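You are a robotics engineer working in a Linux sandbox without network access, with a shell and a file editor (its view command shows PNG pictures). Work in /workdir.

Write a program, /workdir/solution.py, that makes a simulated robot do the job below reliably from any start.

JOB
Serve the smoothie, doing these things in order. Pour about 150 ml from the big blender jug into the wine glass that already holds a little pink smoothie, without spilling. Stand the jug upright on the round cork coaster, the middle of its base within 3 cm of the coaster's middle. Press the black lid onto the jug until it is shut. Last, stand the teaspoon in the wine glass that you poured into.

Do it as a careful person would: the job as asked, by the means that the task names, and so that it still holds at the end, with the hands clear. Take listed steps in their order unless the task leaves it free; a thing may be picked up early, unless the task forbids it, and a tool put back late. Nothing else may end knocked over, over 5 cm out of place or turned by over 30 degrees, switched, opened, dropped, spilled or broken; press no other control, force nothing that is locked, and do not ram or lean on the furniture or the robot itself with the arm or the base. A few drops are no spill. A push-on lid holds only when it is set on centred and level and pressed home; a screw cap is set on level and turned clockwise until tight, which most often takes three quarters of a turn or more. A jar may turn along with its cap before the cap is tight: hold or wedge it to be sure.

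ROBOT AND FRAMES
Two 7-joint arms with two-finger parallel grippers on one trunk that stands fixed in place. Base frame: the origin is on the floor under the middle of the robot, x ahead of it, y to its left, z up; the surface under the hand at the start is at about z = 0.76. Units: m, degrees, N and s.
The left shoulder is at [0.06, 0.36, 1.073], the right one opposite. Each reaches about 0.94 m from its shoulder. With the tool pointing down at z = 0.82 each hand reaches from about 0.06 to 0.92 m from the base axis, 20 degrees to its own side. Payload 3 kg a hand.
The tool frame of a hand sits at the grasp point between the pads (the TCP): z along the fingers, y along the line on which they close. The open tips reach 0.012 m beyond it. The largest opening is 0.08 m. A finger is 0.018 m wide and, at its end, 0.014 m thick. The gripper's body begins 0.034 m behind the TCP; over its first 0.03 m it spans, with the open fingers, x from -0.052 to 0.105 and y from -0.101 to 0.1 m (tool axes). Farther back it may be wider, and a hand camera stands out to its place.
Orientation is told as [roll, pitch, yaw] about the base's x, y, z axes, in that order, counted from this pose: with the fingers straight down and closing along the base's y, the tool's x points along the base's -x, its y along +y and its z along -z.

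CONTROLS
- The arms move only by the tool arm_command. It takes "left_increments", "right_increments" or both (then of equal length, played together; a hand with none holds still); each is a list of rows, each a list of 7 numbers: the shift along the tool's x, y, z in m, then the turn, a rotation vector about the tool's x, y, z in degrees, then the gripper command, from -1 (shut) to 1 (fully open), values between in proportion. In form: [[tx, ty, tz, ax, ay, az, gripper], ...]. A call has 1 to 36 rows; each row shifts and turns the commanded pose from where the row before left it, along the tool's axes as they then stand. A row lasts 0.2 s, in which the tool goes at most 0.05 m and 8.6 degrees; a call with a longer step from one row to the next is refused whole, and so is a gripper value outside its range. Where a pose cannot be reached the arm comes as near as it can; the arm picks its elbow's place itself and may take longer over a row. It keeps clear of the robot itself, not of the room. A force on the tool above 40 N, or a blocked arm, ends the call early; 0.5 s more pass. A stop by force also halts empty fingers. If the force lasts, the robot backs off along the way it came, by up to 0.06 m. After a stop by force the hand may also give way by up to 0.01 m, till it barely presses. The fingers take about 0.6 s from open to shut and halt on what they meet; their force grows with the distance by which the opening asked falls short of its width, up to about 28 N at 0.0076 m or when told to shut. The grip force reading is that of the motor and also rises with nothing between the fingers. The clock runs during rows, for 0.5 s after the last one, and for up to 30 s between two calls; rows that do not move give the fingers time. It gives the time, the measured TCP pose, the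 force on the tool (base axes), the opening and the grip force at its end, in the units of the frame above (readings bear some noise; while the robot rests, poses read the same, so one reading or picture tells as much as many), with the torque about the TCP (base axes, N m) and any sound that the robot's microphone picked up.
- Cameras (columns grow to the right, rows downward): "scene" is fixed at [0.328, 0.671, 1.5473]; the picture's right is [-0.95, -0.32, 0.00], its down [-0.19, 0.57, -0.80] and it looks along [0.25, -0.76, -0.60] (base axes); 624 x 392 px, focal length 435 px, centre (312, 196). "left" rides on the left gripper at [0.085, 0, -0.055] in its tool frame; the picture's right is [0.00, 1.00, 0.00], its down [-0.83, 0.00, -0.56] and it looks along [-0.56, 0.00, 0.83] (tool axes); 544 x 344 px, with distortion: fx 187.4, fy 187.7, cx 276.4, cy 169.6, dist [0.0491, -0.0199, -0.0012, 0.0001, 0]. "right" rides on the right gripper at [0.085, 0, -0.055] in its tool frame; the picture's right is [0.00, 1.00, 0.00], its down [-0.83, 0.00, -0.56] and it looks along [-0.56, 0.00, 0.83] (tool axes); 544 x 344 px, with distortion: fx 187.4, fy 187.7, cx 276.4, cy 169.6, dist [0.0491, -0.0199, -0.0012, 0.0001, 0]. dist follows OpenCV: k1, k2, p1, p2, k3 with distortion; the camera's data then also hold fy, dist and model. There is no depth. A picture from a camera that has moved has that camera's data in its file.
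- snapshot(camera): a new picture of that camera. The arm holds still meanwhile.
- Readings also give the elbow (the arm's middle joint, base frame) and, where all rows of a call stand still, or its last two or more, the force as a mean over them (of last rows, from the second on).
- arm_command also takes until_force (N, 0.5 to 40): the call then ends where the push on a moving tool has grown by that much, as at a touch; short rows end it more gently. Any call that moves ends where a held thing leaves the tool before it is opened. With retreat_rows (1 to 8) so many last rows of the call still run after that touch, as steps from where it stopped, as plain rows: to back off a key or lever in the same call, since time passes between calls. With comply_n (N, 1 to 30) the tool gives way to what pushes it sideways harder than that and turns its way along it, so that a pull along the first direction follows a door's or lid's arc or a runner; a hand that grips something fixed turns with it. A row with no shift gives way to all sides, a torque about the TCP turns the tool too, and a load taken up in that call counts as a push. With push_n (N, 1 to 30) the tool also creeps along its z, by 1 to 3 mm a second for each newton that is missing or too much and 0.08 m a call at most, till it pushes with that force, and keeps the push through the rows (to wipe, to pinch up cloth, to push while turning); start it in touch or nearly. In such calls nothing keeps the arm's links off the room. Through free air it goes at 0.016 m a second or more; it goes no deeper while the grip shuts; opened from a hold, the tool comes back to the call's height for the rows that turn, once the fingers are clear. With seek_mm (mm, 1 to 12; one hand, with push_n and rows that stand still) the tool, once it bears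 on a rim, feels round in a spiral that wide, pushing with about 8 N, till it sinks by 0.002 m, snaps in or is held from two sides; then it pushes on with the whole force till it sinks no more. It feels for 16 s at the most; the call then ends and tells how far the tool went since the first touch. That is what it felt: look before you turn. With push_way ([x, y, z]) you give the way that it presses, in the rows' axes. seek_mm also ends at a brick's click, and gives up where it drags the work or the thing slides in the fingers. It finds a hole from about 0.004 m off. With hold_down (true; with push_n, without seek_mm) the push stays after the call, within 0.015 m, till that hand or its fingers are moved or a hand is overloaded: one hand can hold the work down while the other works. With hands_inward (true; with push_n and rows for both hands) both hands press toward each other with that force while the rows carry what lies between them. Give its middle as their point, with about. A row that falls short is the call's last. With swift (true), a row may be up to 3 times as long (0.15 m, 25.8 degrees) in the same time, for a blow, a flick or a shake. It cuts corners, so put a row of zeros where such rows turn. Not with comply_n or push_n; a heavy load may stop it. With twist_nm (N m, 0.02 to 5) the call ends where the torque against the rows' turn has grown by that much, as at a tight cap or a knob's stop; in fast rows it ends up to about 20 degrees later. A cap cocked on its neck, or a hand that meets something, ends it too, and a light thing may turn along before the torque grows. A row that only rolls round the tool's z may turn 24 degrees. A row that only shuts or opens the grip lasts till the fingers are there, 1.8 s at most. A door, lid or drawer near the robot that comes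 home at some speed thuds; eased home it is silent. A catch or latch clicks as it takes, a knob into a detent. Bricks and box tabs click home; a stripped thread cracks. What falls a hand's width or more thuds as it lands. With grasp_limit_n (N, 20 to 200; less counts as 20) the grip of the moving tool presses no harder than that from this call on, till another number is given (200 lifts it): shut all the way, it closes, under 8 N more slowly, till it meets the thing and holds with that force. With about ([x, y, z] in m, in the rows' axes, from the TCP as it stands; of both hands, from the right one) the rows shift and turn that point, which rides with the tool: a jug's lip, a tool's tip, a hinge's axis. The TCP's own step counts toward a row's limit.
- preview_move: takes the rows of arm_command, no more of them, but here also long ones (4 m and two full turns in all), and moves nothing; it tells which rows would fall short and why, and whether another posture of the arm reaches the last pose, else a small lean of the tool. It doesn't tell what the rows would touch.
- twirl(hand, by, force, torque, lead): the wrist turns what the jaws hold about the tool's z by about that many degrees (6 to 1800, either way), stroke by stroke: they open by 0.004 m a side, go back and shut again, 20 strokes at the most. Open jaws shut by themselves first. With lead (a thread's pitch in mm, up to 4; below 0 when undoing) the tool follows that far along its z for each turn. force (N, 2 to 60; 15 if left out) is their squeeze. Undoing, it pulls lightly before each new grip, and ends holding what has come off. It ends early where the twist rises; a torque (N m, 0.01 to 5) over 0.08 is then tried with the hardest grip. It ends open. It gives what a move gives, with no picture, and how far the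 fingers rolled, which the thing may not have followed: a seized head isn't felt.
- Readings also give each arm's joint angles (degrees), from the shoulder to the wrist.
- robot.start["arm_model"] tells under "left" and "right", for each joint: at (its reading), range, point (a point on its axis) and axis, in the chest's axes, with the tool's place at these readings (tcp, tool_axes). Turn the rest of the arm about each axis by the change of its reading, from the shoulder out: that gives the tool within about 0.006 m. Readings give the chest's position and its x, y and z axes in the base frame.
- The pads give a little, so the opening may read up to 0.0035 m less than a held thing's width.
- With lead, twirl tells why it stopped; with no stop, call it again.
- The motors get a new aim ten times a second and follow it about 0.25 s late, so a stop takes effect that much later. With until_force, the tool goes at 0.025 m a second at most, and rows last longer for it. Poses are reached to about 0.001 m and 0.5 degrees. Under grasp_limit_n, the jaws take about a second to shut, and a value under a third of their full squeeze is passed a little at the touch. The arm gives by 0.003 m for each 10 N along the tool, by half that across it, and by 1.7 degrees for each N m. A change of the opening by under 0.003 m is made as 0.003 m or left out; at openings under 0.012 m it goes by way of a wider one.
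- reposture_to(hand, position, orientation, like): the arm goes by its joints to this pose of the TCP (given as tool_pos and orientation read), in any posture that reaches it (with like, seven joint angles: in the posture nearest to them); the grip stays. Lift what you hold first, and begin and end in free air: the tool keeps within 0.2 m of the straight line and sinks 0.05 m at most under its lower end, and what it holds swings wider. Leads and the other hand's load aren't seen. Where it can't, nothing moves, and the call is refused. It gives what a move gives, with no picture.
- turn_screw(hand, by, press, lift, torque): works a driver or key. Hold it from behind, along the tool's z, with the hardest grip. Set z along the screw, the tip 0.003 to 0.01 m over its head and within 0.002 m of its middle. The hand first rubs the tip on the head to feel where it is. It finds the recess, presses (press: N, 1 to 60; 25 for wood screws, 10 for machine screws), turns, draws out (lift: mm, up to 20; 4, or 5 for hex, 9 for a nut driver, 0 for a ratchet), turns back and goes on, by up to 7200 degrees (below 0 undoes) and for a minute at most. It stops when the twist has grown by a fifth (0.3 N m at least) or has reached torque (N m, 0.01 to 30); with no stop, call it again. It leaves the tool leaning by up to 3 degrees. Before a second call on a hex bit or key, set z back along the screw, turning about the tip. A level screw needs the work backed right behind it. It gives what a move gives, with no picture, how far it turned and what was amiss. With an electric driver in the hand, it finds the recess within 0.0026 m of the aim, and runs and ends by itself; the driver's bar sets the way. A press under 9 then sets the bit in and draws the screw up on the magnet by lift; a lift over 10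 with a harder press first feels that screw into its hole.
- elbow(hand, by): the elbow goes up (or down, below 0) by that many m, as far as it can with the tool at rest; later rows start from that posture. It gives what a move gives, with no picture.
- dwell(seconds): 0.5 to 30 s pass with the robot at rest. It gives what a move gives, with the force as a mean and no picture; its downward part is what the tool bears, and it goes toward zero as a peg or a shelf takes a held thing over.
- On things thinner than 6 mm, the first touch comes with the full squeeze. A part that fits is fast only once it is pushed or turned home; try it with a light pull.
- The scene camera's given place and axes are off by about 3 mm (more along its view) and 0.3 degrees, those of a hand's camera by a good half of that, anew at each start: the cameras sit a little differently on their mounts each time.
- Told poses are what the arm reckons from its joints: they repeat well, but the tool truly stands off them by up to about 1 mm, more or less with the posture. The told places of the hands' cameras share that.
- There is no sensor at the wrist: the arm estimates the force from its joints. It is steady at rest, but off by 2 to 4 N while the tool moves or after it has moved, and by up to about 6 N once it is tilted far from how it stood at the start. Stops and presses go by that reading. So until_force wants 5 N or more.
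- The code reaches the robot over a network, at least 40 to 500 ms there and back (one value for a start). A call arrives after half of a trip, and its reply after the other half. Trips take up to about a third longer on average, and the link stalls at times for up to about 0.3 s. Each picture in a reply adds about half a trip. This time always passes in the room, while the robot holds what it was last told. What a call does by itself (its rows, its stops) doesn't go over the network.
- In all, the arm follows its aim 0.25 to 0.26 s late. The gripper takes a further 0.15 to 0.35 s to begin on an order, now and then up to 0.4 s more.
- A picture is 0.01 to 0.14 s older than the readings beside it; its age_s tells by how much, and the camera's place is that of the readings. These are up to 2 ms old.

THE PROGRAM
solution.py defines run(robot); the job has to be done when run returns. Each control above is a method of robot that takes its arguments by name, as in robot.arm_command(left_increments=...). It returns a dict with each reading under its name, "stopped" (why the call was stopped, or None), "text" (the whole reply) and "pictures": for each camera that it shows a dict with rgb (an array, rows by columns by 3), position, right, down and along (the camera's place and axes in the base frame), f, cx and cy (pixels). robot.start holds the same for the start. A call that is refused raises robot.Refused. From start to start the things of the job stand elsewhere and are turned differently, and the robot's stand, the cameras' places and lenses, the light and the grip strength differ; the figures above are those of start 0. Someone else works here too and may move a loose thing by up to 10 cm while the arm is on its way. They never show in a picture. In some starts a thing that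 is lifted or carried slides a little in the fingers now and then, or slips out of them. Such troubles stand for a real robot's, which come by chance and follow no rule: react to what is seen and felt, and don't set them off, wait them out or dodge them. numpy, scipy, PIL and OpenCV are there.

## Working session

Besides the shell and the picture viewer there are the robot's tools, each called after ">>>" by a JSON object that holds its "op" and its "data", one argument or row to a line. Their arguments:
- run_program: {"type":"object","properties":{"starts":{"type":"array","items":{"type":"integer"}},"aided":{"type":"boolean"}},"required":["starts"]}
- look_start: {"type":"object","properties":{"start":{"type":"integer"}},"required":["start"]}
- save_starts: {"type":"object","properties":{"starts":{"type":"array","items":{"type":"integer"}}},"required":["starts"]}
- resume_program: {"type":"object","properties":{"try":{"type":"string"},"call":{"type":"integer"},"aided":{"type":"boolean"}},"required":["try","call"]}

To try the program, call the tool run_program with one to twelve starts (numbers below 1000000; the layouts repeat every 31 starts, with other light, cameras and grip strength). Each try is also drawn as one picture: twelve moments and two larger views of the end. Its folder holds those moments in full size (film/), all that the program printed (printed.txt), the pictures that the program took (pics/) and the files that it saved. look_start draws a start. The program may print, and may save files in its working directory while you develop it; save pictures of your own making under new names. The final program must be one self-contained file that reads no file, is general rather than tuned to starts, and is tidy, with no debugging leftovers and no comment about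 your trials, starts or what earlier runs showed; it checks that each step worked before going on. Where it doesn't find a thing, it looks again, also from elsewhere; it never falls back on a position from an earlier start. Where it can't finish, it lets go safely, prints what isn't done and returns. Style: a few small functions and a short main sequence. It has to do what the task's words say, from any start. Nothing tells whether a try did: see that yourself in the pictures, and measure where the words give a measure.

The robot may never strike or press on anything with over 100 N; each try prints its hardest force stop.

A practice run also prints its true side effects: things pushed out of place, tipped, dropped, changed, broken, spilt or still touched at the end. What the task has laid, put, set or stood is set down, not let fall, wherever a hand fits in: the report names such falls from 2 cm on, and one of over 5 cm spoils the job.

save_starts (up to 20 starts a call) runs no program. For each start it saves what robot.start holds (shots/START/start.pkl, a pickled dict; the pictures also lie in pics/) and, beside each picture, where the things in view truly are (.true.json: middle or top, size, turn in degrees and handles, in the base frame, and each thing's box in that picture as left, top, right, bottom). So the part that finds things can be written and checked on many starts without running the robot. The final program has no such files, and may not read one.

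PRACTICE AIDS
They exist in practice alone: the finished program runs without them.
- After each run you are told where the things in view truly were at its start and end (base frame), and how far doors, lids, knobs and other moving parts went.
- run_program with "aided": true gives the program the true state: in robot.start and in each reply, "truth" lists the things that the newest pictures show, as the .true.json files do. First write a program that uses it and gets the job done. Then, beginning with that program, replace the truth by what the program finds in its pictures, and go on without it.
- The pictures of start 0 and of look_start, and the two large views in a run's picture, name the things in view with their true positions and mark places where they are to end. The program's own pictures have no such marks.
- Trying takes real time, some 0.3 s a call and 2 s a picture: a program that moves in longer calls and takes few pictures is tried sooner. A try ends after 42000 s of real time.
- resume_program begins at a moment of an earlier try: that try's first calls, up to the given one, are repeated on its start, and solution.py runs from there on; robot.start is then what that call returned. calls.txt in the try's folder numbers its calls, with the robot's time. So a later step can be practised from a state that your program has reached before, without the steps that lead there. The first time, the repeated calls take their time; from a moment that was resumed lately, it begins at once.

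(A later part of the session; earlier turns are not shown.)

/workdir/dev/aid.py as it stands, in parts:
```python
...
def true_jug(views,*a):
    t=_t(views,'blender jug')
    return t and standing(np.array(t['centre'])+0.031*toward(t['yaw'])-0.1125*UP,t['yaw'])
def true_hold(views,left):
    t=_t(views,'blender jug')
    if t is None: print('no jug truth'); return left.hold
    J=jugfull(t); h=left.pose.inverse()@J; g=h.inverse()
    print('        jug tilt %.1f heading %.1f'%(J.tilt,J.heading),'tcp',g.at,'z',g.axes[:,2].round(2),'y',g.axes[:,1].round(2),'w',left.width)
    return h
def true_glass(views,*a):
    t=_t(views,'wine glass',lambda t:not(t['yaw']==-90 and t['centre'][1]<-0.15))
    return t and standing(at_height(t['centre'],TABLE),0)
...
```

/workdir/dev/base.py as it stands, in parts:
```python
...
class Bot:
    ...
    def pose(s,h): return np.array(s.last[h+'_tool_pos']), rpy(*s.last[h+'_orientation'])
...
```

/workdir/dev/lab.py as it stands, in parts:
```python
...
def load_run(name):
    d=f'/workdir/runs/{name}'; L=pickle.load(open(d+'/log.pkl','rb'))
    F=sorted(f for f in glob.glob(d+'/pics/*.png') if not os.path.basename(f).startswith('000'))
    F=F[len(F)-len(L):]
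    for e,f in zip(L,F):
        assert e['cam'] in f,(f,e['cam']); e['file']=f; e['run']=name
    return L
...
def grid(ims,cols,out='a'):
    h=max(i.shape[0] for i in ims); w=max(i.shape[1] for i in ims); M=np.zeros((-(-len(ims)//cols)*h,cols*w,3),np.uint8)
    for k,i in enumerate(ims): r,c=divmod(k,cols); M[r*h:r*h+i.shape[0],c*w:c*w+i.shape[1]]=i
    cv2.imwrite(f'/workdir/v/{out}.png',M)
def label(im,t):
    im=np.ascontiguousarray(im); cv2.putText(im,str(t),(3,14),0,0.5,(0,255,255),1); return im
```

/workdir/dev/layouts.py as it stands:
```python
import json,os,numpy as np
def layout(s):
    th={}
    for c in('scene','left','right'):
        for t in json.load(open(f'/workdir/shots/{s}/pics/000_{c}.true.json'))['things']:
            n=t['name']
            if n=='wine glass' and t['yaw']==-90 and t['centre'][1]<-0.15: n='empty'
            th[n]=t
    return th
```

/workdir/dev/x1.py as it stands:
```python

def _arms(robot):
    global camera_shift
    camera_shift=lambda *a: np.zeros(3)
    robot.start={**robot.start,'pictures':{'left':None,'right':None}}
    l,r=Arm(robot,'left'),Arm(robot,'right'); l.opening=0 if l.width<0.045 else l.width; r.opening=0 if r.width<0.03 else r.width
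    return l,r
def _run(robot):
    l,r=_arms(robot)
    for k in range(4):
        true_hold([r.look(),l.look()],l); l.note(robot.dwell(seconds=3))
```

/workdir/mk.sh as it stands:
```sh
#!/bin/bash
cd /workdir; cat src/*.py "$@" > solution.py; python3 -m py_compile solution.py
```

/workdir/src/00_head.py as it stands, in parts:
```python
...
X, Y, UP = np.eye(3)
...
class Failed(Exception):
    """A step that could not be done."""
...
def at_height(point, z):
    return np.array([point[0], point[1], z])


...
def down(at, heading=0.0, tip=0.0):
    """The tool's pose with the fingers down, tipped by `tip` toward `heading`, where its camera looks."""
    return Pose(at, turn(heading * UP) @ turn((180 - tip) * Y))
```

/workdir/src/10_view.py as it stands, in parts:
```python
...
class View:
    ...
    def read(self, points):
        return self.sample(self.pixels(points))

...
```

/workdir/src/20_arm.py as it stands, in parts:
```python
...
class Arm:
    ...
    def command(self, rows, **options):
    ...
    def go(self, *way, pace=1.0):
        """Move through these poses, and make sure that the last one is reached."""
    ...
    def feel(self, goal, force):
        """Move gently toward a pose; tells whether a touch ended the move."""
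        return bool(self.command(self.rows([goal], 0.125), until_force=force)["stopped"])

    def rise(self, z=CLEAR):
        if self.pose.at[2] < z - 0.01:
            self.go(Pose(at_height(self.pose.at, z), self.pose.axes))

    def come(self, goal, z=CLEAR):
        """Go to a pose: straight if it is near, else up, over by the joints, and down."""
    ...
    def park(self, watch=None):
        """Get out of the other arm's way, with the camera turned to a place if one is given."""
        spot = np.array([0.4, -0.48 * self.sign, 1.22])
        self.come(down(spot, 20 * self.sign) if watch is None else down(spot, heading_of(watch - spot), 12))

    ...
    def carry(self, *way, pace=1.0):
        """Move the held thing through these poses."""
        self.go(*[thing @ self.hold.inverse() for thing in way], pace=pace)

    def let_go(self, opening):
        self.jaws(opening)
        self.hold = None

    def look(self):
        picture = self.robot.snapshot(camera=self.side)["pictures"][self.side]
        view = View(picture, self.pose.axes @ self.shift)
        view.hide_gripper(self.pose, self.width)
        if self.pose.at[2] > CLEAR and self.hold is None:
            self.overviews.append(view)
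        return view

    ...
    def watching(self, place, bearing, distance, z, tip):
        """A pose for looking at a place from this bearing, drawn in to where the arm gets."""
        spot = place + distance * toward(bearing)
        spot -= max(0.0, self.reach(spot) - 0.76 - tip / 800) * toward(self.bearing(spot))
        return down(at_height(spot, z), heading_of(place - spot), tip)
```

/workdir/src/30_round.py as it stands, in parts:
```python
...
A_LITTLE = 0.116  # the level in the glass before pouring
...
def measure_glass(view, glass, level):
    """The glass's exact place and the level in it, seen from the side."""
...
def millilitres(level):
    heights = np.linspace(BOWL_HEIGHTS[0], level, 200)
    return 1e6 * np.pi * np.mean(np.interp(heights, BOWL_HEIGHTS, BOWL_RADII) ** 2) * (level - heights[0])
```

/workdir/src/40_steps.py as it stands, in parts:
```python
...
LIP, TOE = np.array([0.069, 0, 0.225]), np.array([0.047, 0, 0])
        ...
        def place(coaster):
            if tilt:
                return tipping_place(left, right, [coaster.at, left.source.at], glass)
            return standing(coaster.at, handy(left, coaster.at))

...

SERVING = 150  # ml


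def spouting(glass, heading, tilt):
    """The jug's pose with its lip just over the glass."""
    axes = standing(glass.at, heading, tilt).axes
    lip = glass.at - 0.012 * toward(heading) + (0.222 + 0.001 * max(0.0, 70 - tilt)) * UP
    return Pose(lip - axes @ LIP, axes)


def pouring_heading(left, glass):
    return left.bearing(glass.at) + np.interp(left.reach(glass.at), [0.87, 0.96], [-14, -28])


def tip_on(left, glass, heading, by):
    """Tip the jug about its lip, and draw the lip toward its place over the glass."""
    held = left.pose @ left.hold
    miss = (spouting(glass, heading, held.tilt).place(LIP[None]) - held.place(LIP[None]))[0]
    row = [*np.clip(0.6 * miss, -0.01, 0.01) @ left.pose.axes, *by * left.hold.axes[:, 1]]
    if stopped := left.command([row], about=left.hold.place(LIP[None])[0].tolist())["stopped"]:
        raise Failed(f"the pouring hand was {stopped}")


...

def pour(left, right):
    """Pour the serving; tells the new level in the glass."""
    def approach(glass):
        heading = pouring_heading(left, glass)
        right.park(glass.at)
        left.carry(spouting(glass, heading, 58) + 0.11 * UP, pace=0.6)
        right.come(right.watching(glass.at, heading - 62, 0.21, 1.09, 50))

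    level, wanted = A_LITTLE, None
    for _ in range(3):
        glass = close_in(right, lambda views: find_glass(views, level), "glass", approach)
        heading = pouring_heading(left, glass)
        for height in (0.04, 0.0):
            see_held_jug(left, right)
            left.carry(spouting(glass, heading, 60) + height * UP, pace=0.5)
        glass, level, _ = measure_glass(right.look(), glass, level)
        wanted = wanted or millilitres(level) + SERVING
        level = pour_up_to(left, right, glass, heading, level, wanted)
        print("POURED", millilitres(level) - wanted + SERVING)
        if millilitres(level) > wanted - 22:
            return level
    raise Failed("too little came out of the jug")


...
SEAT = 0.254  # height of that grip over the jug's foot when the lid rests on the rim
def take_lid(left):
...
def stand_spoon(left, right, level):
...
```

```bash
cd /workdir && ls runs/027_start8 && python3 -c "
import sys; sys.path.insert(0,'dev')
from lab import *
L=load_run('027_start8')
for e in L:
    if 'pour_up_to' in e['where'] and e['cam']=='right': last=e
print(last['pic'].keys()); print(last['r'].get('taken'), last['pic'].get('age_s'))
for t in last['pic']['truth']: print(t)
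print([(e['n'],e['cam'],e['where'][-30:]) for e in L][:60])
"; grep -n "pour" runs/027_start8/printed.txt | head -12 | cut -c1-120;  grep -n "pour" runs/027_start21/printed.txt | head -12 | cut -c1-120
```

```text
calls.txt
film
film.png
log.pkl
pics
printed.txt
solution.py
dict_keys(['position', 'right', 'down', 'along', 'f', 'cx', 'cy', 'fy', 'dist', 'model', 'age_s', 'truth', 'n'])
 0.038
{'name': 'blender jug', 'centre': [0.555, 0.185, 1.031], 'size': [0.205, 0.143, 0.225], 'yaw': -43.0, 'tilt': 60, 'foot_top_z': [0.885, 1.176], 'handles': [[0.549, 0.189, 1.128]]}
{'name': 'wine glass', 'centre': [0.681, 0.086, 0.86], 'size': [0.077, 0.077, 0.2], 'yaw': 106.0, 'tilt': 0, 'foot_top_z': [0.76, 0.96]}
{'name': 'coaster', 'centre': [0.476, 0.061, 0.763], 'size': [0.1, 0.1, 0.006], 'yaw': 4.0, 'tilt': 0, 'foot_top_z': [0.76, 0.766]}
{'name': 'teaspoon', 'centre': [0.44, -0.14, 0.767], 'size': [0.14, 0.029, 0.014], 'yaw': 54.0, 'tilt': 0, 'foot_top_z': [0.76, 0.774], 'handles': [[0.429, -0.156, 0.767]]}
{'name': 'blender lid', 'centre': [0.528, 0.242, 0.782], 'size': [0.162, 0.147, 0.045], 'yaw': -90.0, 'tilt': 0, 'foot_top_z': [0.76, 0.805], 'handles': [[0.528, 0.25, 0.795]]}
{'name': 'paper straw', 'centre': [0.822, 0.336, 0.868], 'size': [0.197, 0.006, 0.006], 'yaw': -84.0, 'tilt': 84, 'foot_top_z': [0.77, 0.967]}
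{'name': 'paper straw', 'centre': [0.795, 0.385, 0.868], 'size': [0.197, 0.006, 0.006], 'yaw': 145.0, 'tilt': 88, 'foot_top_z': [0.77, 0.967]}
{'name': 'sponge', 'centre': [0.705, 0.325, 0.776], 'corners': [[0.742, 0.286, 0.763], [0.727, 0.374, 0.763], [0.668, 0.364, 0.763], [0.683, 0.276, 0.777]], 'top_z': 0.792}
{'name': 'paper straw', 'centre': [0.802, 0.391, 0.868], 'size': [0.197, 0.006, 0.006], 'yaw': 134.0, 'tilt': 92, 'foot_top_z': [0.77, 0.967]}
{'name': 'paper straw', 'centre': [0.835, 0.339, 0.868], 'size': [0.197, 0.006, 0.006], 'yaw': -50.0, 'tilt': 85, 'foot_top_z': [0.77, 0.967]}
{'name': 'paper straw', 'centre': [0.842, 0.346, 0.868], 'size': [0.197, 0.006, 0.006], 'yaw': -37.0, 'tilt': 88, 'foot_top_z': [0.77, 0.967]}
{'name': 'paper straw', 'centre': [0.847, 0.353, 0.868], 'size': [0.197, 0.006, 0.006], 'yaw': -26.0, 'tilt': 92, 'foot_top_z': [0.77, 0.967]}
{'name': 'paper straw', 'centre': [0.85, 0.362, 0.868], 'size': [0.197, 0.006, 0.006], 'yaw': -14.0, 'tilt': 95, 'foot_top_z': [0.77, 0.967]}
{'name': 'paper straw', 'centre': [0.848, 0.376, 0.868], 'size': [0.197, 0.006, 0.006], 'yaw': 15.0, 'tilt': 95, 'foot_top_z': [0.77, 0.967]}
{'name': 'paper straw', 'centre': [0.842, 0.387, 0.868], 'size': [0.197, 0.006, 0.006], 'yaw': 48.0, 'tilt': 95, 'foot_top_z': [0.77, 0.967]}
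{'name': 'glass of straws', 'centre': [0.819, 0.366, 0.835], 'size': [0.087, 0.084, 0.15], 'yaw': -90.0, 'tilt': 0, 'foot_top_z': [0.76, 0.91]}
[(1, 'right', 'survey'), (4, 'left', 'survey'), (6, 'left', 'survey'), (8, 'right', 'ed>inspect_jug>close_in>locate'), (11, 'right', 'ed>inspect_jug>close_in>locate'), (19, 'right', 'ug>inspect_jug>close_in>locate'), (25, 'left', 'pped>pick_up_upright>grasp_jug'), (26, 'right', 'pped>pick_up_upright>grasp_jug'), (31, 'left', 'd>pick_up_upright>see_held_jug'), (32, 'right', 'd>pick_up_upright>see_held_jug'), (35, 'left', 'd>pick_up_upright>see_held_jug'), (36, 'right', 'd>pick_up_upright>see_held_jug'), (37, 'right', 'pick_up_tipped>locate'), (42, 'left', 'p_tipped>set_down>see_held_jug'), (43, 'right', 'p_tipped>set_down>see_held_jug'), (45, 'left', 'p_tipped>set_down>see_held_jug'), (46, 'right', 'p_tipped>set_down>see_held_jug'), (53, 'left', 'pick_up_tipped>grasp_jug'), (54, 'right', 'pick_up_tipped>grasp_jug'), (60, 'right', 'pour>close_in>locate'), (65, 'right', 'pour>close_in>locate'), (66, 'left', 'pour>see_held_jug'), (67, 'right', 'pour>see_held_jug'), (69, 'left', 'pour>see_held_jug'), (70, 'right', 'pour>see_held_jug'), (72, 'right', 'pour'), (74, 'left', 'pour>pour_up_to'), (75, 'right', 'pour>pour_up_to'), (77, 'left', 'pour>pour_up_to'), (78, 'right', 'pour>pour_up_to'), (80, 'left', 'pour>pour_up_to'), (81, 'right', 'pour>pour_up_to'), (83, 'left', 'pour>pour_up_to'), (84, 'right', 'pour>pour_up_to'), (86, 'left', 'pour>pour_up_to'), (87, 'right', 'pour>pour_up_to'), (89, 'left', 'pour>pour_up_to'), (90, 'right', 'pour>pour_up_to'), (92, 'left', 'pour>pour_up_to'), (93, 'right', 'pour>pour_up_to'), (95, 'left', 'pour>pour_up_to'), (96, 'right', 'pour>pour_up_to'), (98, 'left', 'pour>pour_up_to'), (99, 'right', 'pour>pour_up_to'),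 (101, 'left', 'pour>pour_up_to'), (102, 'right', 'pour>pour_up_to'), (104, 'left', 'pour>pour_up_to'), (105, 'right', 'pour>pour_up_to'), (107, 'left', 'pour>pour_up_to'), (108, 'right', 'pour>pour_up_to'), (110, 'left', 'pour>pour_up_to'), (111, 'right', 'pour>pour_up_to'), (113, 'left', 'pour>pour_up_to'), (114, 'right', 'pour>pour_up_to'), (116, 'left', 'pour>pour_up_to'), (117, 'right', 'pour>pour_up_to'), (119, 'left', 'pour>pour_up_to'), (120, 'right', 'pour>pour_up_to'), (122, 'left', 'pour>pour_up_to'), (123, 'right', 'pour>pour_up_to')]
48:   61  93.6 pour>close_in>approach>park>come>go>command r 1 p [0.4005, -0.4801, 1.2199] q [-29, -36, 2, 132, 13, 85, 
49:   62  96.6 pour>close_in>approach>carry>go>command l 11 p [0.5423, 0.1981, 1.2191] q [38, -18, 0, 133, -78, 74, -119
50:   63  99.3 pour>close_in>approach>come r 0 p [0.6448, -0.1213, 1.1804] q [-20, 3, 32, 110, 54, 58, -94] F [-1.3, 3.1
51:   64 100.6 pour>close_in>approach>come>go>command r 3 p [0.6449, -0.1215, 1.0894] q [-23, 9, 38, 116, 57, 49, -102] 
53:   68 102.9 pour>carry>go>command l 4 p [0.5459, 0.1919, 1.1586] q [37, -13, 2, 136, -83, 73, -112] F [1.2, -3.7, -17
55:   71 104.7 pour>carry>go>command l 2 p [0.5466, 0.1916, 1.1184] q [37, -9, 2, 137, -84, 74, -106] F [0.2, -4.5, -16.
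56:   73 106.0 pour>pour_up_to>tip_on>command l 1 p [0.5497, 0.1904, 1.1216] q [37, -8, 2, 137, -84, 74, -108] F [0.5, -
59:   76 107.5 pour>pour_up_to>tip_on>command l 1 p [0.5518, 0.1894, 1.1246] q [36, -8, 2, 136, -83, 74, -109] F [0.3, -
62:   79 109.0 pour>pour_up_to>tip_on>command l 1 p [0.555, 0.1877, 1.1271] q [36, -8, 2, 135, -83, 74, -111] F [1.5, -3
65:   82 110.5 pour>pour_up_to>tip_on>command l 1 p [0.5564, 0.1861, 1.1289] q [36, -7, 2, 134, -82, 74, -113] F [0.0, -
68:   85 112.1 pour>pour_up_to>tip_on>command l 1 p [0.5563, 0.1823, 1.1308] q [37, -7, 2, 133, -81, 75, -114] F [-0.3, 
71:   88 113.7 pour>pour_up_to>tip_on>command l 1 p [0.5611, 0.1812, 1.133] q [37, -6, 2, 132, -81, 75, -116] F [1.0, -3
53:   66  99.0 pour>close_in>approach>park>come>go>command r 3 p [0.4001, -0.4801, 1.22] q [-23, -38, -2, 133, 11, 82, -
54:   67 101.9 pour>close_in>approach>carry>go>command l 11 p [0.7511, 0.3224, 1.2193] q [19, 14, -2, 97, -79, 71, -124]
55:   68 102.8 pour>close_in>approach>carry>go>command l 1 p [0.7528, 0.3209, 1.221] q [19, 14, -2, 97, -79, 71, -125] F
56:   69 105.0 pour>close_in>approach>come r 0 p [0.6972, -0.068, 1.1795] q [-1, 10, 22, 103, 50, 42, -79] F [-0.9, 0.0,
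57:   70 106.5 pour>close_in>approach>come>go>command r 4 p [0.8074, -0.0169, 1.0916] q [6, 38, 20, 76, 40, 39, -75] F [
59:   74 108.7 pour>carry>go>command l 4 p [0.7586, 0.3186, 1.1562] q [20, 19, -2, 97, -80, 72, -118] F [2.0, 1.2, -18.0
61:   77 110.5 pour>carry>go>command l 3 p [0.7582, 0.319, 1.1156] q [20, 21, -3, 100, -82, 71, -113] F [0.4, 1.9, -18.8
62:   79 111.9 pour>pour_up_to>tip_on>command l 1 p [0.7603, 0.3185, 1.1178] q [20, 22, -3, 99, -82, 72, -114] F [1.1, 2
65:   82 113.4 pour>pour_up_to>tip_on>command l 1 p [0.7627, 0.3183, 1.1215] q [20, 22, -3, 98, -81, 72, -116] F [1.0, 2
68:   85 115.0 pour>pour_up_to>tip_on>command l 1 p [0.7654, 0.3177, 1.1239] q [20, 22, -3, 97, -80, 72, -118] F [1.7, 1
71:   88 116.5 pour>pour_up_to>tip_on>command l 1 p [0.7665, 0.3177, 1.1252] q [20, 23, -2, 96, -80, 72, -120] F [2.0, 0
74:   91 118.1 pour>pour_up_to>tip_on>command l 1 p [0.7704, 0.3183, 1.1268] q [19, 23, -2, 95, -80, 72, -122] F [2.1, 1
```

```bash
cd /workdir && python3 - <<'E'
s=open('src/40_steps.py').read()
a=s.index('def tip_on('); b=s.index('def pour(left')
new='''def dash(left, glass, heading, further, seconds):
    """Tip the jug about its lip, wait, and tip it back to `further` degrees beyond where it was."""
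    held = left.pose @ left.hold
    miss = (spouting(glass, heading, held.tilt).place(LIP[None]) - held.place(LIP[None]))[0]
    steps = [0] + [(DASH + further) / 4] * 4 + [0] * round(seconds / 0.2) + [-DASH / 2] * 2 + [0] * 2
    rows = np.c_[np.zeros((len(steps), 3)), np.outer(steps, left.hold.axes[:, 1])]
    rows[0, :3] = np.clip(0.7 * miss, -0.02, 0.02) @ left.pose.axes
    if stopped := left.command(rows, about=left.hold.place(LIP[None])[0].tolist())["stopped"]:
        raise Failed(f"the pouring hand was {stopped}")


def pour_up_to(left, right, glass, heading, level, wanted):
    """Pour in dashes, each a little steeper and too short to overshoot; tells the level reached."""
    gain = 0.0
    while (missing := wanted - millilitres(level)) > 10 and (left.pose @ left.hold).tilt < 90:
        dash(left, glass, heading, max(2.0, gain / 20), np.clip(missing / GUSH - 0.4, 0, 1.6))
        views = [left.look(), right.look()]
        before, (glass, level, fit) = level, measure_glass(views[1], glass, level)
        if fit < 0.15:
            return before
        gain = millilitres(level) - millilitres(before)
        left.hold = follow_jug(views, left)
        held = left.pose @ left.hold
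        print("POUR tilt %.1f missing %.0f gain %.0f fit %.2f" % (held.tilt, wanted - millilitres(level), gain, fit),
              held.place(LIP[None])[0] - glass.at, left.robot.last["time"], left.robot.last["left_moment"])
    return level


'''
s=s[:a]+new+s[b:]
s=s.replace('''SERVING = 150  # ml
''','''SERVING = 150  # ml
# The lip holds the smoothie back, and then lets it go in a gush that only tipping back cuts off.
GUSH = 50  # ml a second, at the most
DASH = 7  # degrees of tipping back
''')
s=s.replace('''        level = pour_up_to(left, right, glass, heading, level, wanted)
''','''        level = pour_up_to(left, right, glass, heading, level, wanted)
        left.carry(spouting(glass, heading, 60), spouting(glass, heading, 58) + 0.02 * UP, pace=0.5)
''')
open('src/40_steps.py','w').write(s)
E
cat > dev/aid_jug.py <<'E'
find_jug,follow_jug,find_spoon=true_jug,true_hold,true_spoon
E
cat > dev/x5.py <<'E'
def _run(robot):
    l,r=_arms(robot)
    v=[l.look(),r.look()]
    l.hold=true_hold(v,l); glass=true_glass(v); heading=pouring_heading(l,glass)
    glass, level, _ = measure_glass(r.look(), glass, A_LITTLE)
    wanted=millilitres(level)+SERVING; print('level',level)
    level=pour_up_to(l,r,glass,heading,level,wanted)
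    l.carry(spouting(glass, heading, 60), spouting(glass, heading, 58) + 0.02 * UP, pace=0.5)
    print('POURED',millilitres(measure_glass(r.look(), glass, level)[1])-wanted+150)
E
./mk.sh dev/log.py dev/aid.py dev/aid_jug.py dev/x1.py dev/x5.py
```

```text
(no output)
```

>>> {"op": "resume_program", "data": {
  "try": "027_start8",
  "call": 71,
  "aided": true
}}

```text
start 8: the program ran to its end; ended at 141 s after 29 calls; force stops 0; side effects: jug tipped; jug is still touched; picture: runs/028_start8/film.png
truly, at the start (base frame, m): blender jug middle [0.591, -0.114, 0.873], turned 90.0 degrees; wine glass middle [0.681, 0.086, 0.86], turned 106.0 degrees; coaster middle [0.476, 0.061, 0.763], turned 4.0 degrees; teaspoon middle [0.44, -0.14, 0.767], turned 54.0 degrees; wine glass middle [0.725, -0.295, 0.86], turned -90.0 degrees
truly, at the end (base frame, m): blender jug middle [0.554, 0.19, 1.038], turned -38.0 degrees; wine glass middle [0.681, 0.086, 0.86], turned 106.0 degrees; coaster middle [0.476, 0.061, 0.763], turned 4.0 degrees; blender lid middle [0.528, 0.242, 0.782], turned -90.0 degrees; paper straw middle [0.822, 0.336, 0.868], turned -84.0 degrees; paper straw middle [0.795, 0.385, 0.868], turned 145.0 degrees; sponge middle [0.705, 0.325, 0.776]; paper straw middle [0.802, 0.391, 0.868], turned 134.0 degrees; paper straw middle [0.835, 0.339, 0.868], turned -50.0 degrees; paper straw middle [0.842, 0.346, 0.868], turned -37.0 degrees; paper straw middle [0.847, 0.353, 0.868], turned -26.0 degrees; paper straw middle [0.85, 0.362, 0.868], turned -14.0 degrees; paper straw middle [0.848, 0.376, 0.868], turned 15.0 degrees; paper straw middle [0.842, 0.387, 0.868], turned 48.0 degrees; glass of straws middle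 [0.819, 0.366, 0.835], turned -90.0 degrees
, -16.8] w 0.0192 21.5  
        jug tilt 63.8 heading -37.8 tcp [-0.1196  0.0016  0.1509] z [0.3  0.95 0.02] y [ 0.95 -0.3   0.1 ] w 0.0192
POUR tilt 63.8 missing 126 gain 21 fit 0.37 [-0.0096  0.0076  0.2309] 114.8 [0.17, -0.01, 0.13]
   10 119.5 pour_up_to>dash>command l 17 p [0.5593, 0.1852, 1.1309] q [36, -7, 3, 133, -81, 74, -115] F [0.2, -2.3, -17.2] w 0.0192 21.8  
        jug tilt 65.9 heading -37.4 tcp [-0.1199  0.0015  0.1511] z [0.3  0.95 0.02] y [ 0.95 -0.31  0.09] w 0.0192
POUR tilt 65.9 missing 101 gain 25 fit 0.39 [-0.0093  0.0059  0.2287] 119.5 [0.08, -0.18, 0.15]
   13 124.4 pour_up_to>dash>command l 17 p [0.5632, 0.1834, 1.1345] q [35, -6, 3, 132, -80, 75, -118] F [1.0, -3.4, -16.7] w 0.0192 22.4  
        jug tilt 67.0 heading -37.8 tcp [-0.1202  0.0008  0.1519] z [0.3  0.95 0.02] y [ 0.95 -0.3   0.08] w 0.0192
POUR tilt 67.0 missing 69 gain 32 fit 0.41 [-0.0086  0.006   0.2288] 124.4 [0.11, -0.12, 0.24]
   16 128.5 pour_up_to>dash>command l 14 p [0.5666, 0.1819, 1.1364] q [35, -6, 3, 131, -80, 75, -120] F [0.5, -3.5, -16.8] w 0.0192 21.9  
        jug tilt 67.9 heading -41.5 tcp [-0.1202  0.0013  0.1517] z [ 0.27  0.96 -0.05] y [ 0.96 -0.27  0.08] w 0.0192
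POUR tilt 67.9 missing 50 gain 19 fit 0.42 [-0.0128 -0.0011  0.2286] 128.5 [0.1, -0.17, 0.19]
   19 132.3 pour_up_to>dash>command l 12 p [0.5729, 0.1826, 1.1383] q [35, -5, 3, 130, -80, 75, -122] F [1.2, -2.9, -16.5] w 0.0192 22.5  
        jug tilt 69.2 heading -44.1 tcp [-0.1199  0.0011  0.1525] z [ 0.25  0.96 -0.09] y [ 0.97 -0.24  0.08] w 0.0192
POUR tilt 69.2 missing 32 gain 18 fit 0.42 [-0.0146 -0.0018  0.2274] 132.3 [0.07, -0.06, 0.23]
   22 135.6 pour_up_to>dash>command l 10 p [0.58, 0.1862, 1.1389] q [34, -4, 3, 129, -80, 75, -125] F [1.9, -3.7, -16.5] w 0.0192 21.7  
        jug tilt 71.3 heading -44.9 tcp [-0.1199  0.0016  0.1522] z [ 0.25  0.96 -0.1 ] y [ 0.97 -0.25  0.08] w 0.0192
POUR tilt 71.3 missing 17 gain 15 fit 0.43 [-0.0122  0.0043  0.2234] 135.6 [0.12, -0.22, 0.29]
   25 138.8 pour_up_to>dash>command l 9 p [0.586, 0.1853, 1.1422] q [34, -3, 3, 127, -80, 75, -127] F [1.1, -3.8, -16.8] w 0.0192 21.6  
        jug tilt 72.9 heading -44.5 tcp [-0.1195  0.0009  0.152 ] z [ 0.25  0.96 -0.09] y [ 0.97 -0.25  0.08] w 0.0192
POUR tilt 72.9 missing 1 gain 15 fit 0.44 [-0.0089  0.0068  0.2234] 138.8 [-0.01, -0.22, 0.32]
   28 141.1 carry>go>command l 5 p [0.5459, 0.197, 1.1358] q [35, -7, 5, 133, -78, 80, -109] F [1.6, -1.6, -17.0] w 0.0188 21.9  
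POURED 149.5211609093229
```

```bash
cd /workdir && grep -v "dash>" runs/028_start8/printed.txt | cut -c1-170; python3 - <<'E'
import sys; sys.path.insert(0,'dev')
from lab import *
L=load_run('028_start8')
ims=[label(cv2.imread(e['file']),e['n']) for e in L if e['cam']=='right']
L2=[label(cv2.imread(e['file']),e['n']) for e in L if e['cam']=='left']
grid([ims[1],ims[4],ims[-2],ims[-1],L2[1],L2[-1]],2)
E
```

```text
shift left [0. 0. 0.]
shift right [0. 0. 0.]
        jug tilt 60.1 heading -37.5 tcp [-0.1202  0.0014  0.1509] z [0.31 0.95 0.03] y [ 0.95 -0.31  0.1 ] w 0.0192
level 0.11833424997066128
        jug tilt 62.0 heading -37.4 tcp [-0.1195  0.001   0.151 ] z [0.3  0.95 0.03] y [ 0.95 -0.3   0.1 ] w 0.0192
POUR tilt 62.0 missing 147 gain 3 fit 0.34 [-0.0102  0.0064  0.2325] 109.9 [0.18, 0.06, 0.25]
        jug tilt 63.8 heading -37.8 tcp [-0.1196  0.0016  0.1509] z [0.3  0.95 0.02] y [ 0.95 -0.3   0.1 ] w 0.0192
POUR tilt 63.8 missing 126 gain 21 fit 0.37 [-0.0096  0.0076  0.2309] 114.8 [0.17, -0.01, 0.13]
        jug tilt 65.9 heading -37.4 tcp [-0.1199  0.0015  0.1511] z [0.3  0.95 0.02] y [ 0.95 -0.31  0.09] w 0.0192
POUR tilt 65.9 missing 101 gain 25 fit 0.39 [-0.0093  0.0059  0.2287] 119.5 [0.08, -0.18, 0.15]
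        jug tilt 67.0 heading -37.8 tcp [-0.1202  0.0008  0.1519] z [0.3  0.95 0.02] y [ 0.95 -0.3   0.08] w 0.0192
POUR tilt 67.0 missing 69 gain 32 fit 0.41 [-0.0086  0.006   0.2288] 124.4 [0.11, -0.12, 0.24]
        jug tilt 67.9 heading -41.5 tcp [-0.1202  0.0013  0.1517] z [ 0.27  0.96 -0.05] y [ 0.96 -0.27  0.08] w 0.0192
POUR tilt 67.9 missing 50 gain 19 fit 0.42 [-0.0128 -0.0011  0.2286] 128.5 [0.1, -0.17, 0.19]
        jug tilt 69.2 heading -44.1 tcp [-0.1199  0.0011  0.1525] z [ 0.25  0.96 -0.09] y [ 0.97 -0.24  0.08] w 0.0192
POUR tilt 69.2 missing 32 gain 18 fit 0.42 [-0.0146 -0.0018  0.2274] 132.3 [0.07, -0.06, 0.23]
        jug tilt 71.3 heading -44.9 tcp [-0.1199  0.0016  0.1522] z [ 0.25  0.96 -0.1 ] y [ 0.97 -0.25  0.08] w 0.0192
POUR tilt 71.3 missing 17 gain 15 fit 0.43 [-0.0122  0.0043  0.2234] 135.6 [0.12, -0.22, 0.29]
        jug tilt 72.9 heading -44.5 tcp [-0.1195  0.0009  0.152 ] z [ 0.25  0.96 -0.09] y [ 0.97 -0.25  0.08] w 0.0192
POUR tilt 72.9 missing 1 gain 15 fit 0.44 [-0.0089  0.0068  0.2234] 138.8 [-0.01, -0.22, 0.32]
   28 141.1 carry>go>command l 5 p [0.5459, 0.197, 1.1358] q [35, -7, 5, 133, -78, 80, -109] F [1.6, -1.6, -17.0] w 0.0188 21.9  
POURED 149.5211609093229
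```

View /workdir/v/a.png

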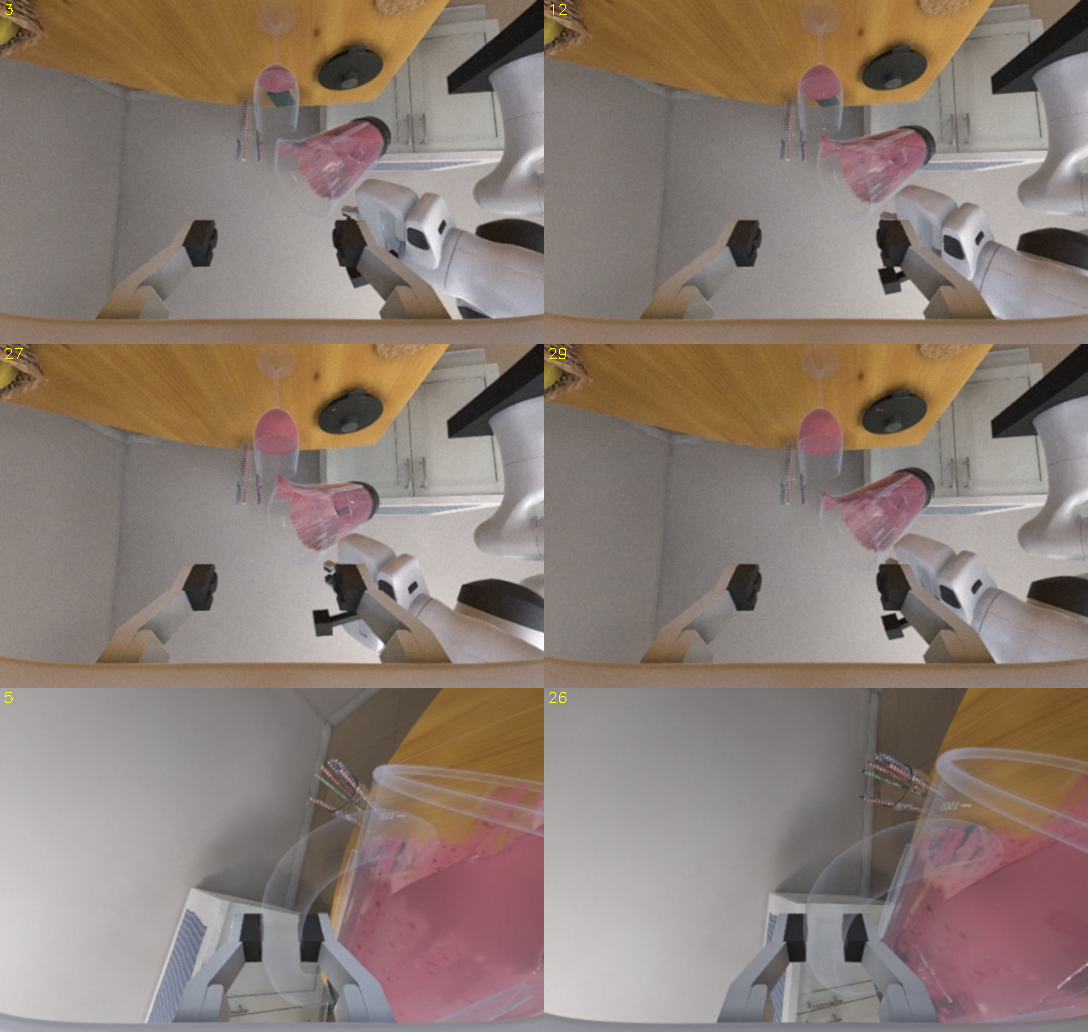

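```bash
cd /workdir && python3 - <<'E'
import sys; sys.path.insert(0,'dev')
from lab import *
L=load_run('028_start8')
ims=[label(cv2.resize(cv2.imread(e['file'])[0:170,220:420],None,fx=2,fy=2,interpolation=cv2.INTER_CUBIC),e['n']) for e in L if e['cam']=='right']
grid(ims,4)
E
```

```text
(no output)
```

View /workdir/v/a.png

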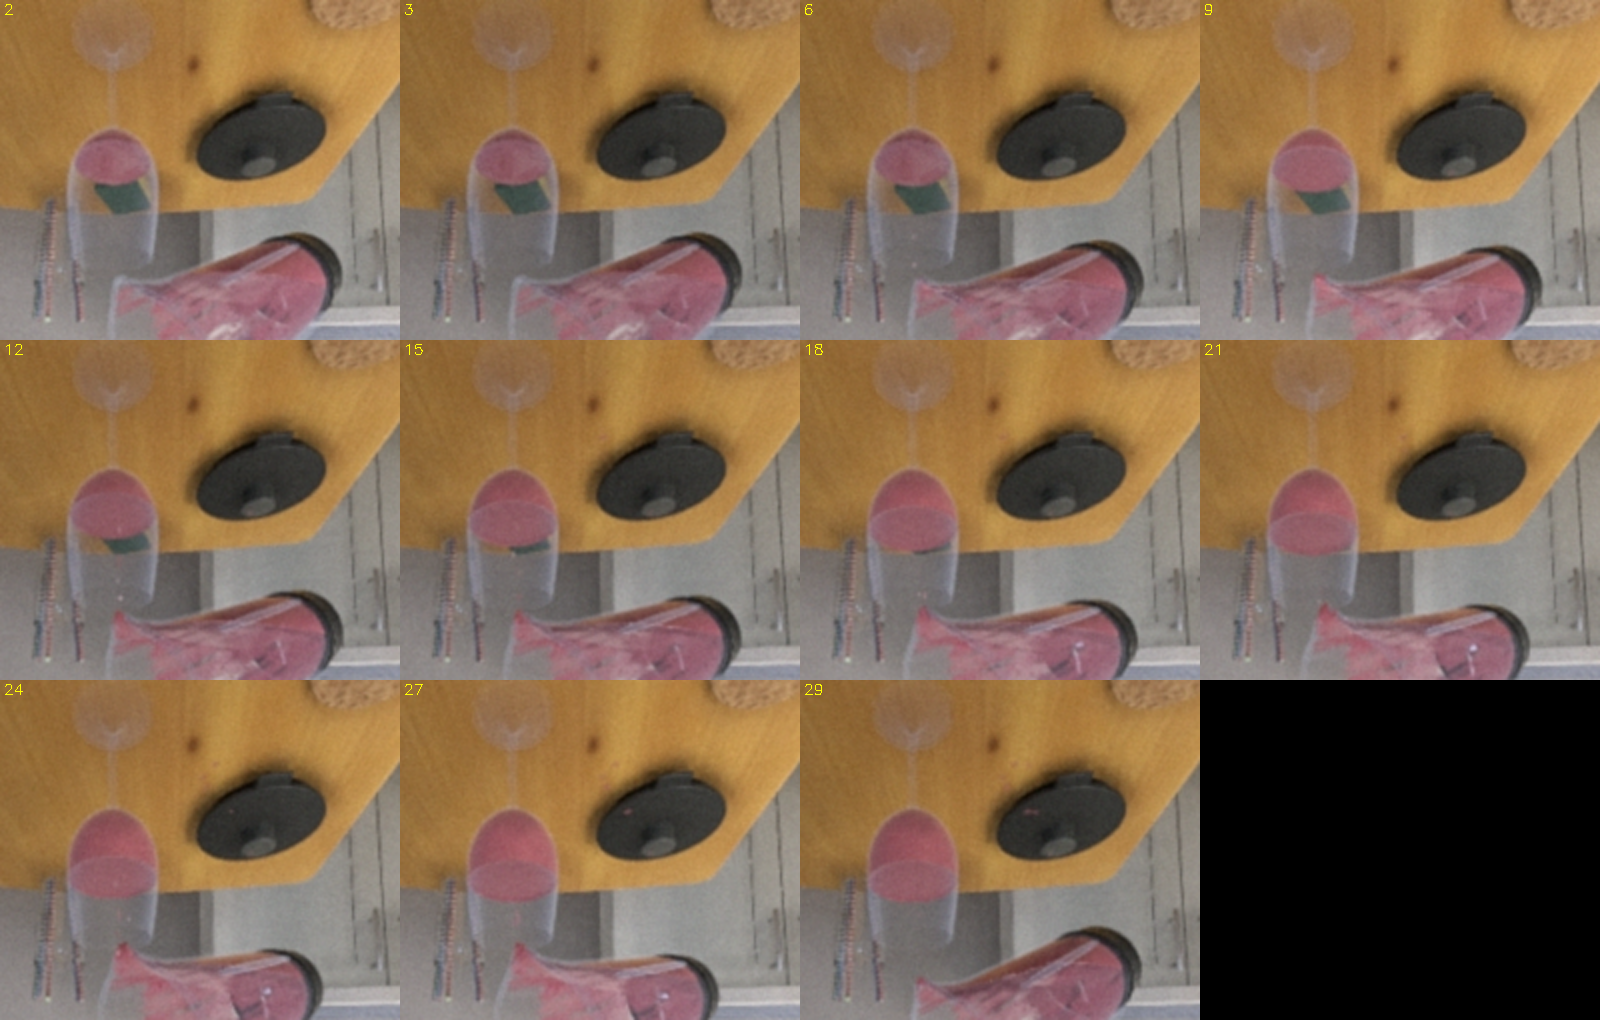

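View /workdir/runs/028_start8/film.png

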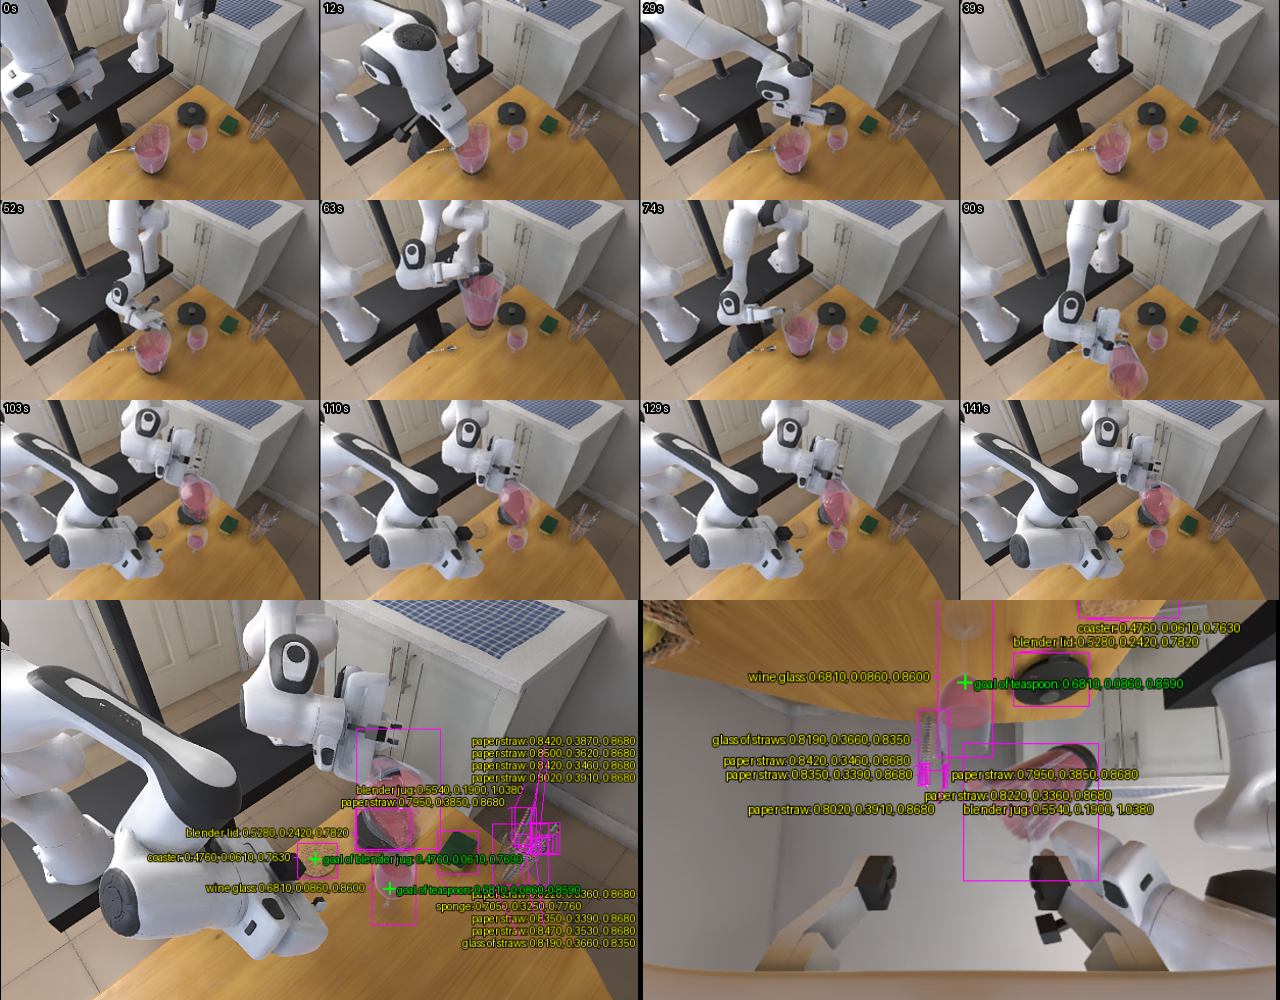

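```bash
cd /workdir && python3 - <<'E'
import sys; sys.path.insert(0,'dev')
from lab import *
ims=[]
for run in ['027_start8','027_start21','021_start0']:
    try: L=load_run(run)
    except Exception as x: print(run,x); continue
    R=[e for e in L if e['cam']=='right' and 'pour' in e['where']]
    print(run,len(R))
    for e in [R[-14],R[-8],R[-3],R[-1]] if len(R)>14 else R[-4:]:
        ims.append(label(cv2.resize(cv2.imread(e['file'])[0:170,220:420],None,fx=2,fy=2,interpolation=cv2.INTER_CUBIC),e['n']))
grid(ims,4)
E
```

```text
027_start8 33
027_start21 28
021_start0 61
```

View /workdir/v/a.png

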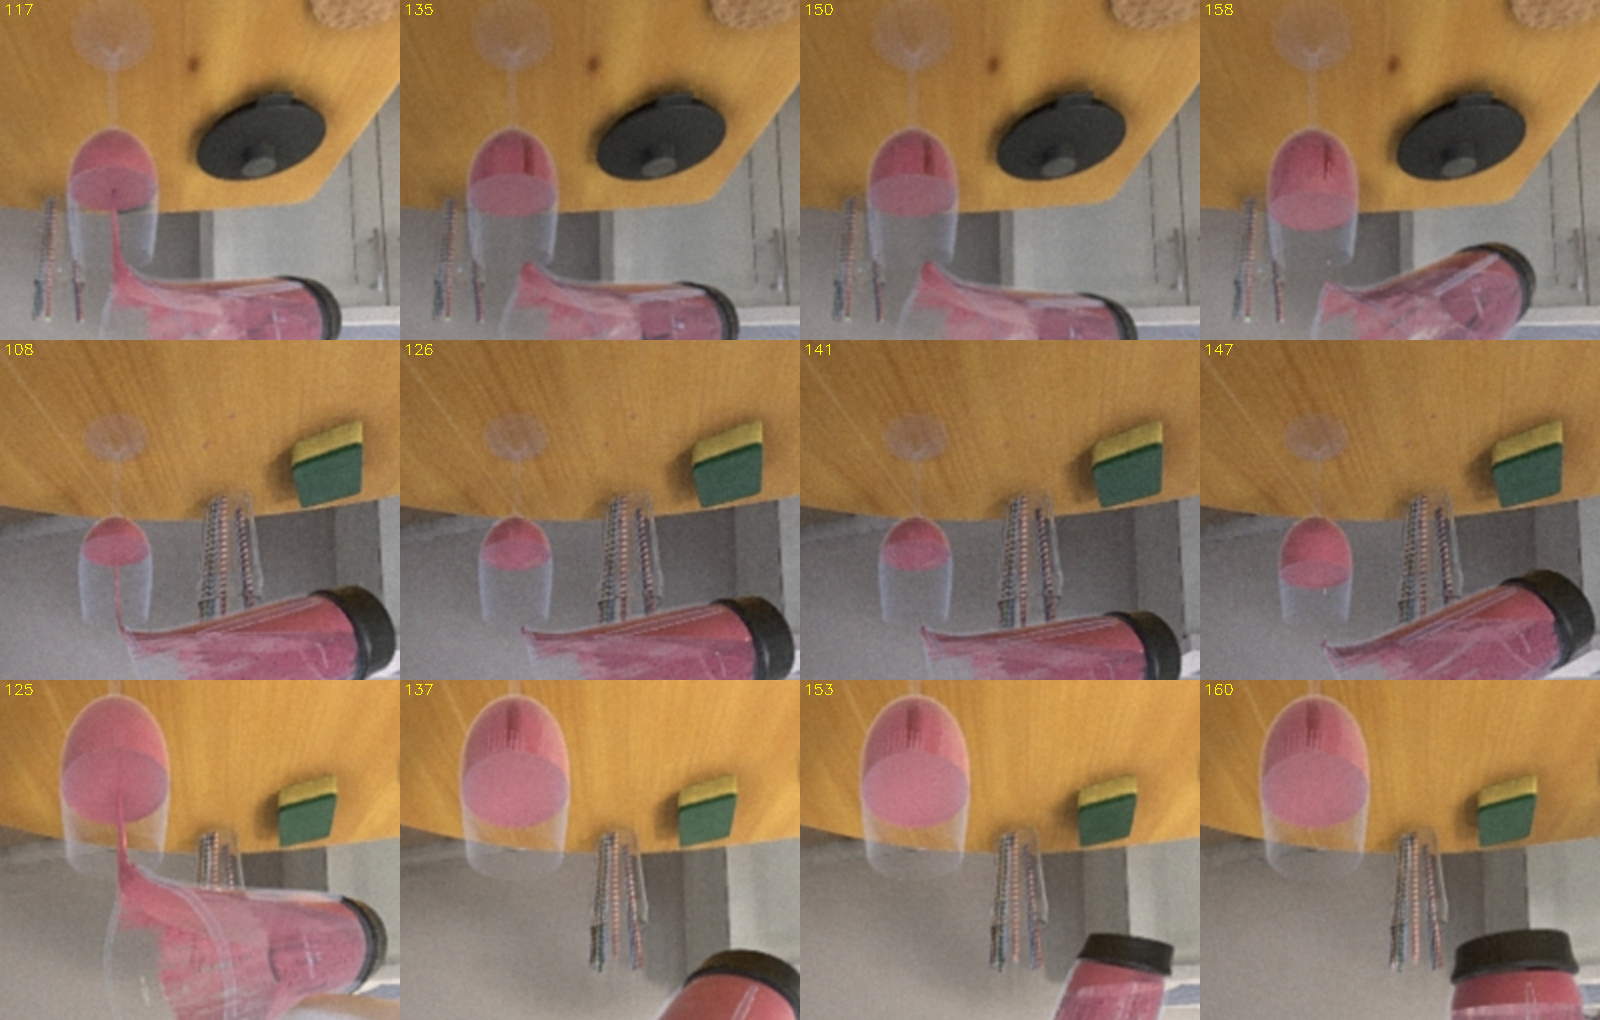

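```bash
cd /workdir && python3 - <<'E'
s=open('src/40_steps.py').read()
s=s.replace('''    gain = 0.0
    while (missing''','''    while (missing''')
s=s.replace('''        dash(left, glass, heading, max(2.0, gain / 20), np.clip(missing / GUSH - 0.4, 0, 1.6))''','''        dash(left, glass, heading, np.clip(missing / 25, 2, 4), np.clip(missing / GUSH - 0.5, 0, 2))''')
s=s.replace("GUSH = 50  # ml a second, at the most","GUSH = 40  # ml a second")
open('src/40_steps.py','w').write(s)
E
cat > dev/x6.py <<'E'
def _run(robot):
    left,right=_arms(robot); left.opening=right.opening=0.08
    jug=true_jug([right.look()]); print('jug',jug.at,jug.heading)
    right.come(right.watching(jug.at, -100, 0.24, 1.1, 35))
    take_lid(left); print('lid',left.source.at)
    left.look()
    left.go(down(at_height(jug.at, 1.1)), down(jug.at + (SEAT + 0.04) * UP))
    right.look(), left.look()
    left.go(down(jug.at + (SEAT + 0.015) * UP))
    right.look(), left.look()
    for off in ([0,0,0],[0.003,0,0],[-0.003,0,0],[0,0.003,0],[0,-0.003,0],[0.006,0,0],[-0.006,0,0],[0,0.006,0],[0,-0.006,0],[0.01,0,0],[0,-0.01,0]):
        left.go(down(jug.at + off + (SEAT + 0.02) * UP))
        left.feel(down(jug.at + off + (SEAT - 0.02) * UP), 6)
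        print("touch", off, left.pose.at - jug.at, left.force)
        left.go(left.pose+0.015*UP)
    for off in ([0,0.007,0],[0,0.005,0],[0,0.003,0],[0,0,0]):
        left.go(down(jug.at + off + (SEAT + 0.02) * UP))
        left.feel(down(jug.at + off + (SEAT - 0.02) * UP), 6)
        reply = left.command([np.zeros(6)] * 15, push_n=30)
        print("pressed", off, left.pose.at - jug.at, left.force, reply.get("heard"))
        print('jug now',true_jug([right.look()]).at)
        if reply.get("heard"):
            break
        left.go(left.pose+0.015*UP)
    left.let_go(0.08)
    left.rise(1.1)
    left.look(), right.look()
    left.park()
    stand_spoon(left,right,0.16)
E
./mk.sh dev/log.py dev/aid.py dev/aid_jug.py dev/x1.py dev/x6.py
```

```text
(no output)
```

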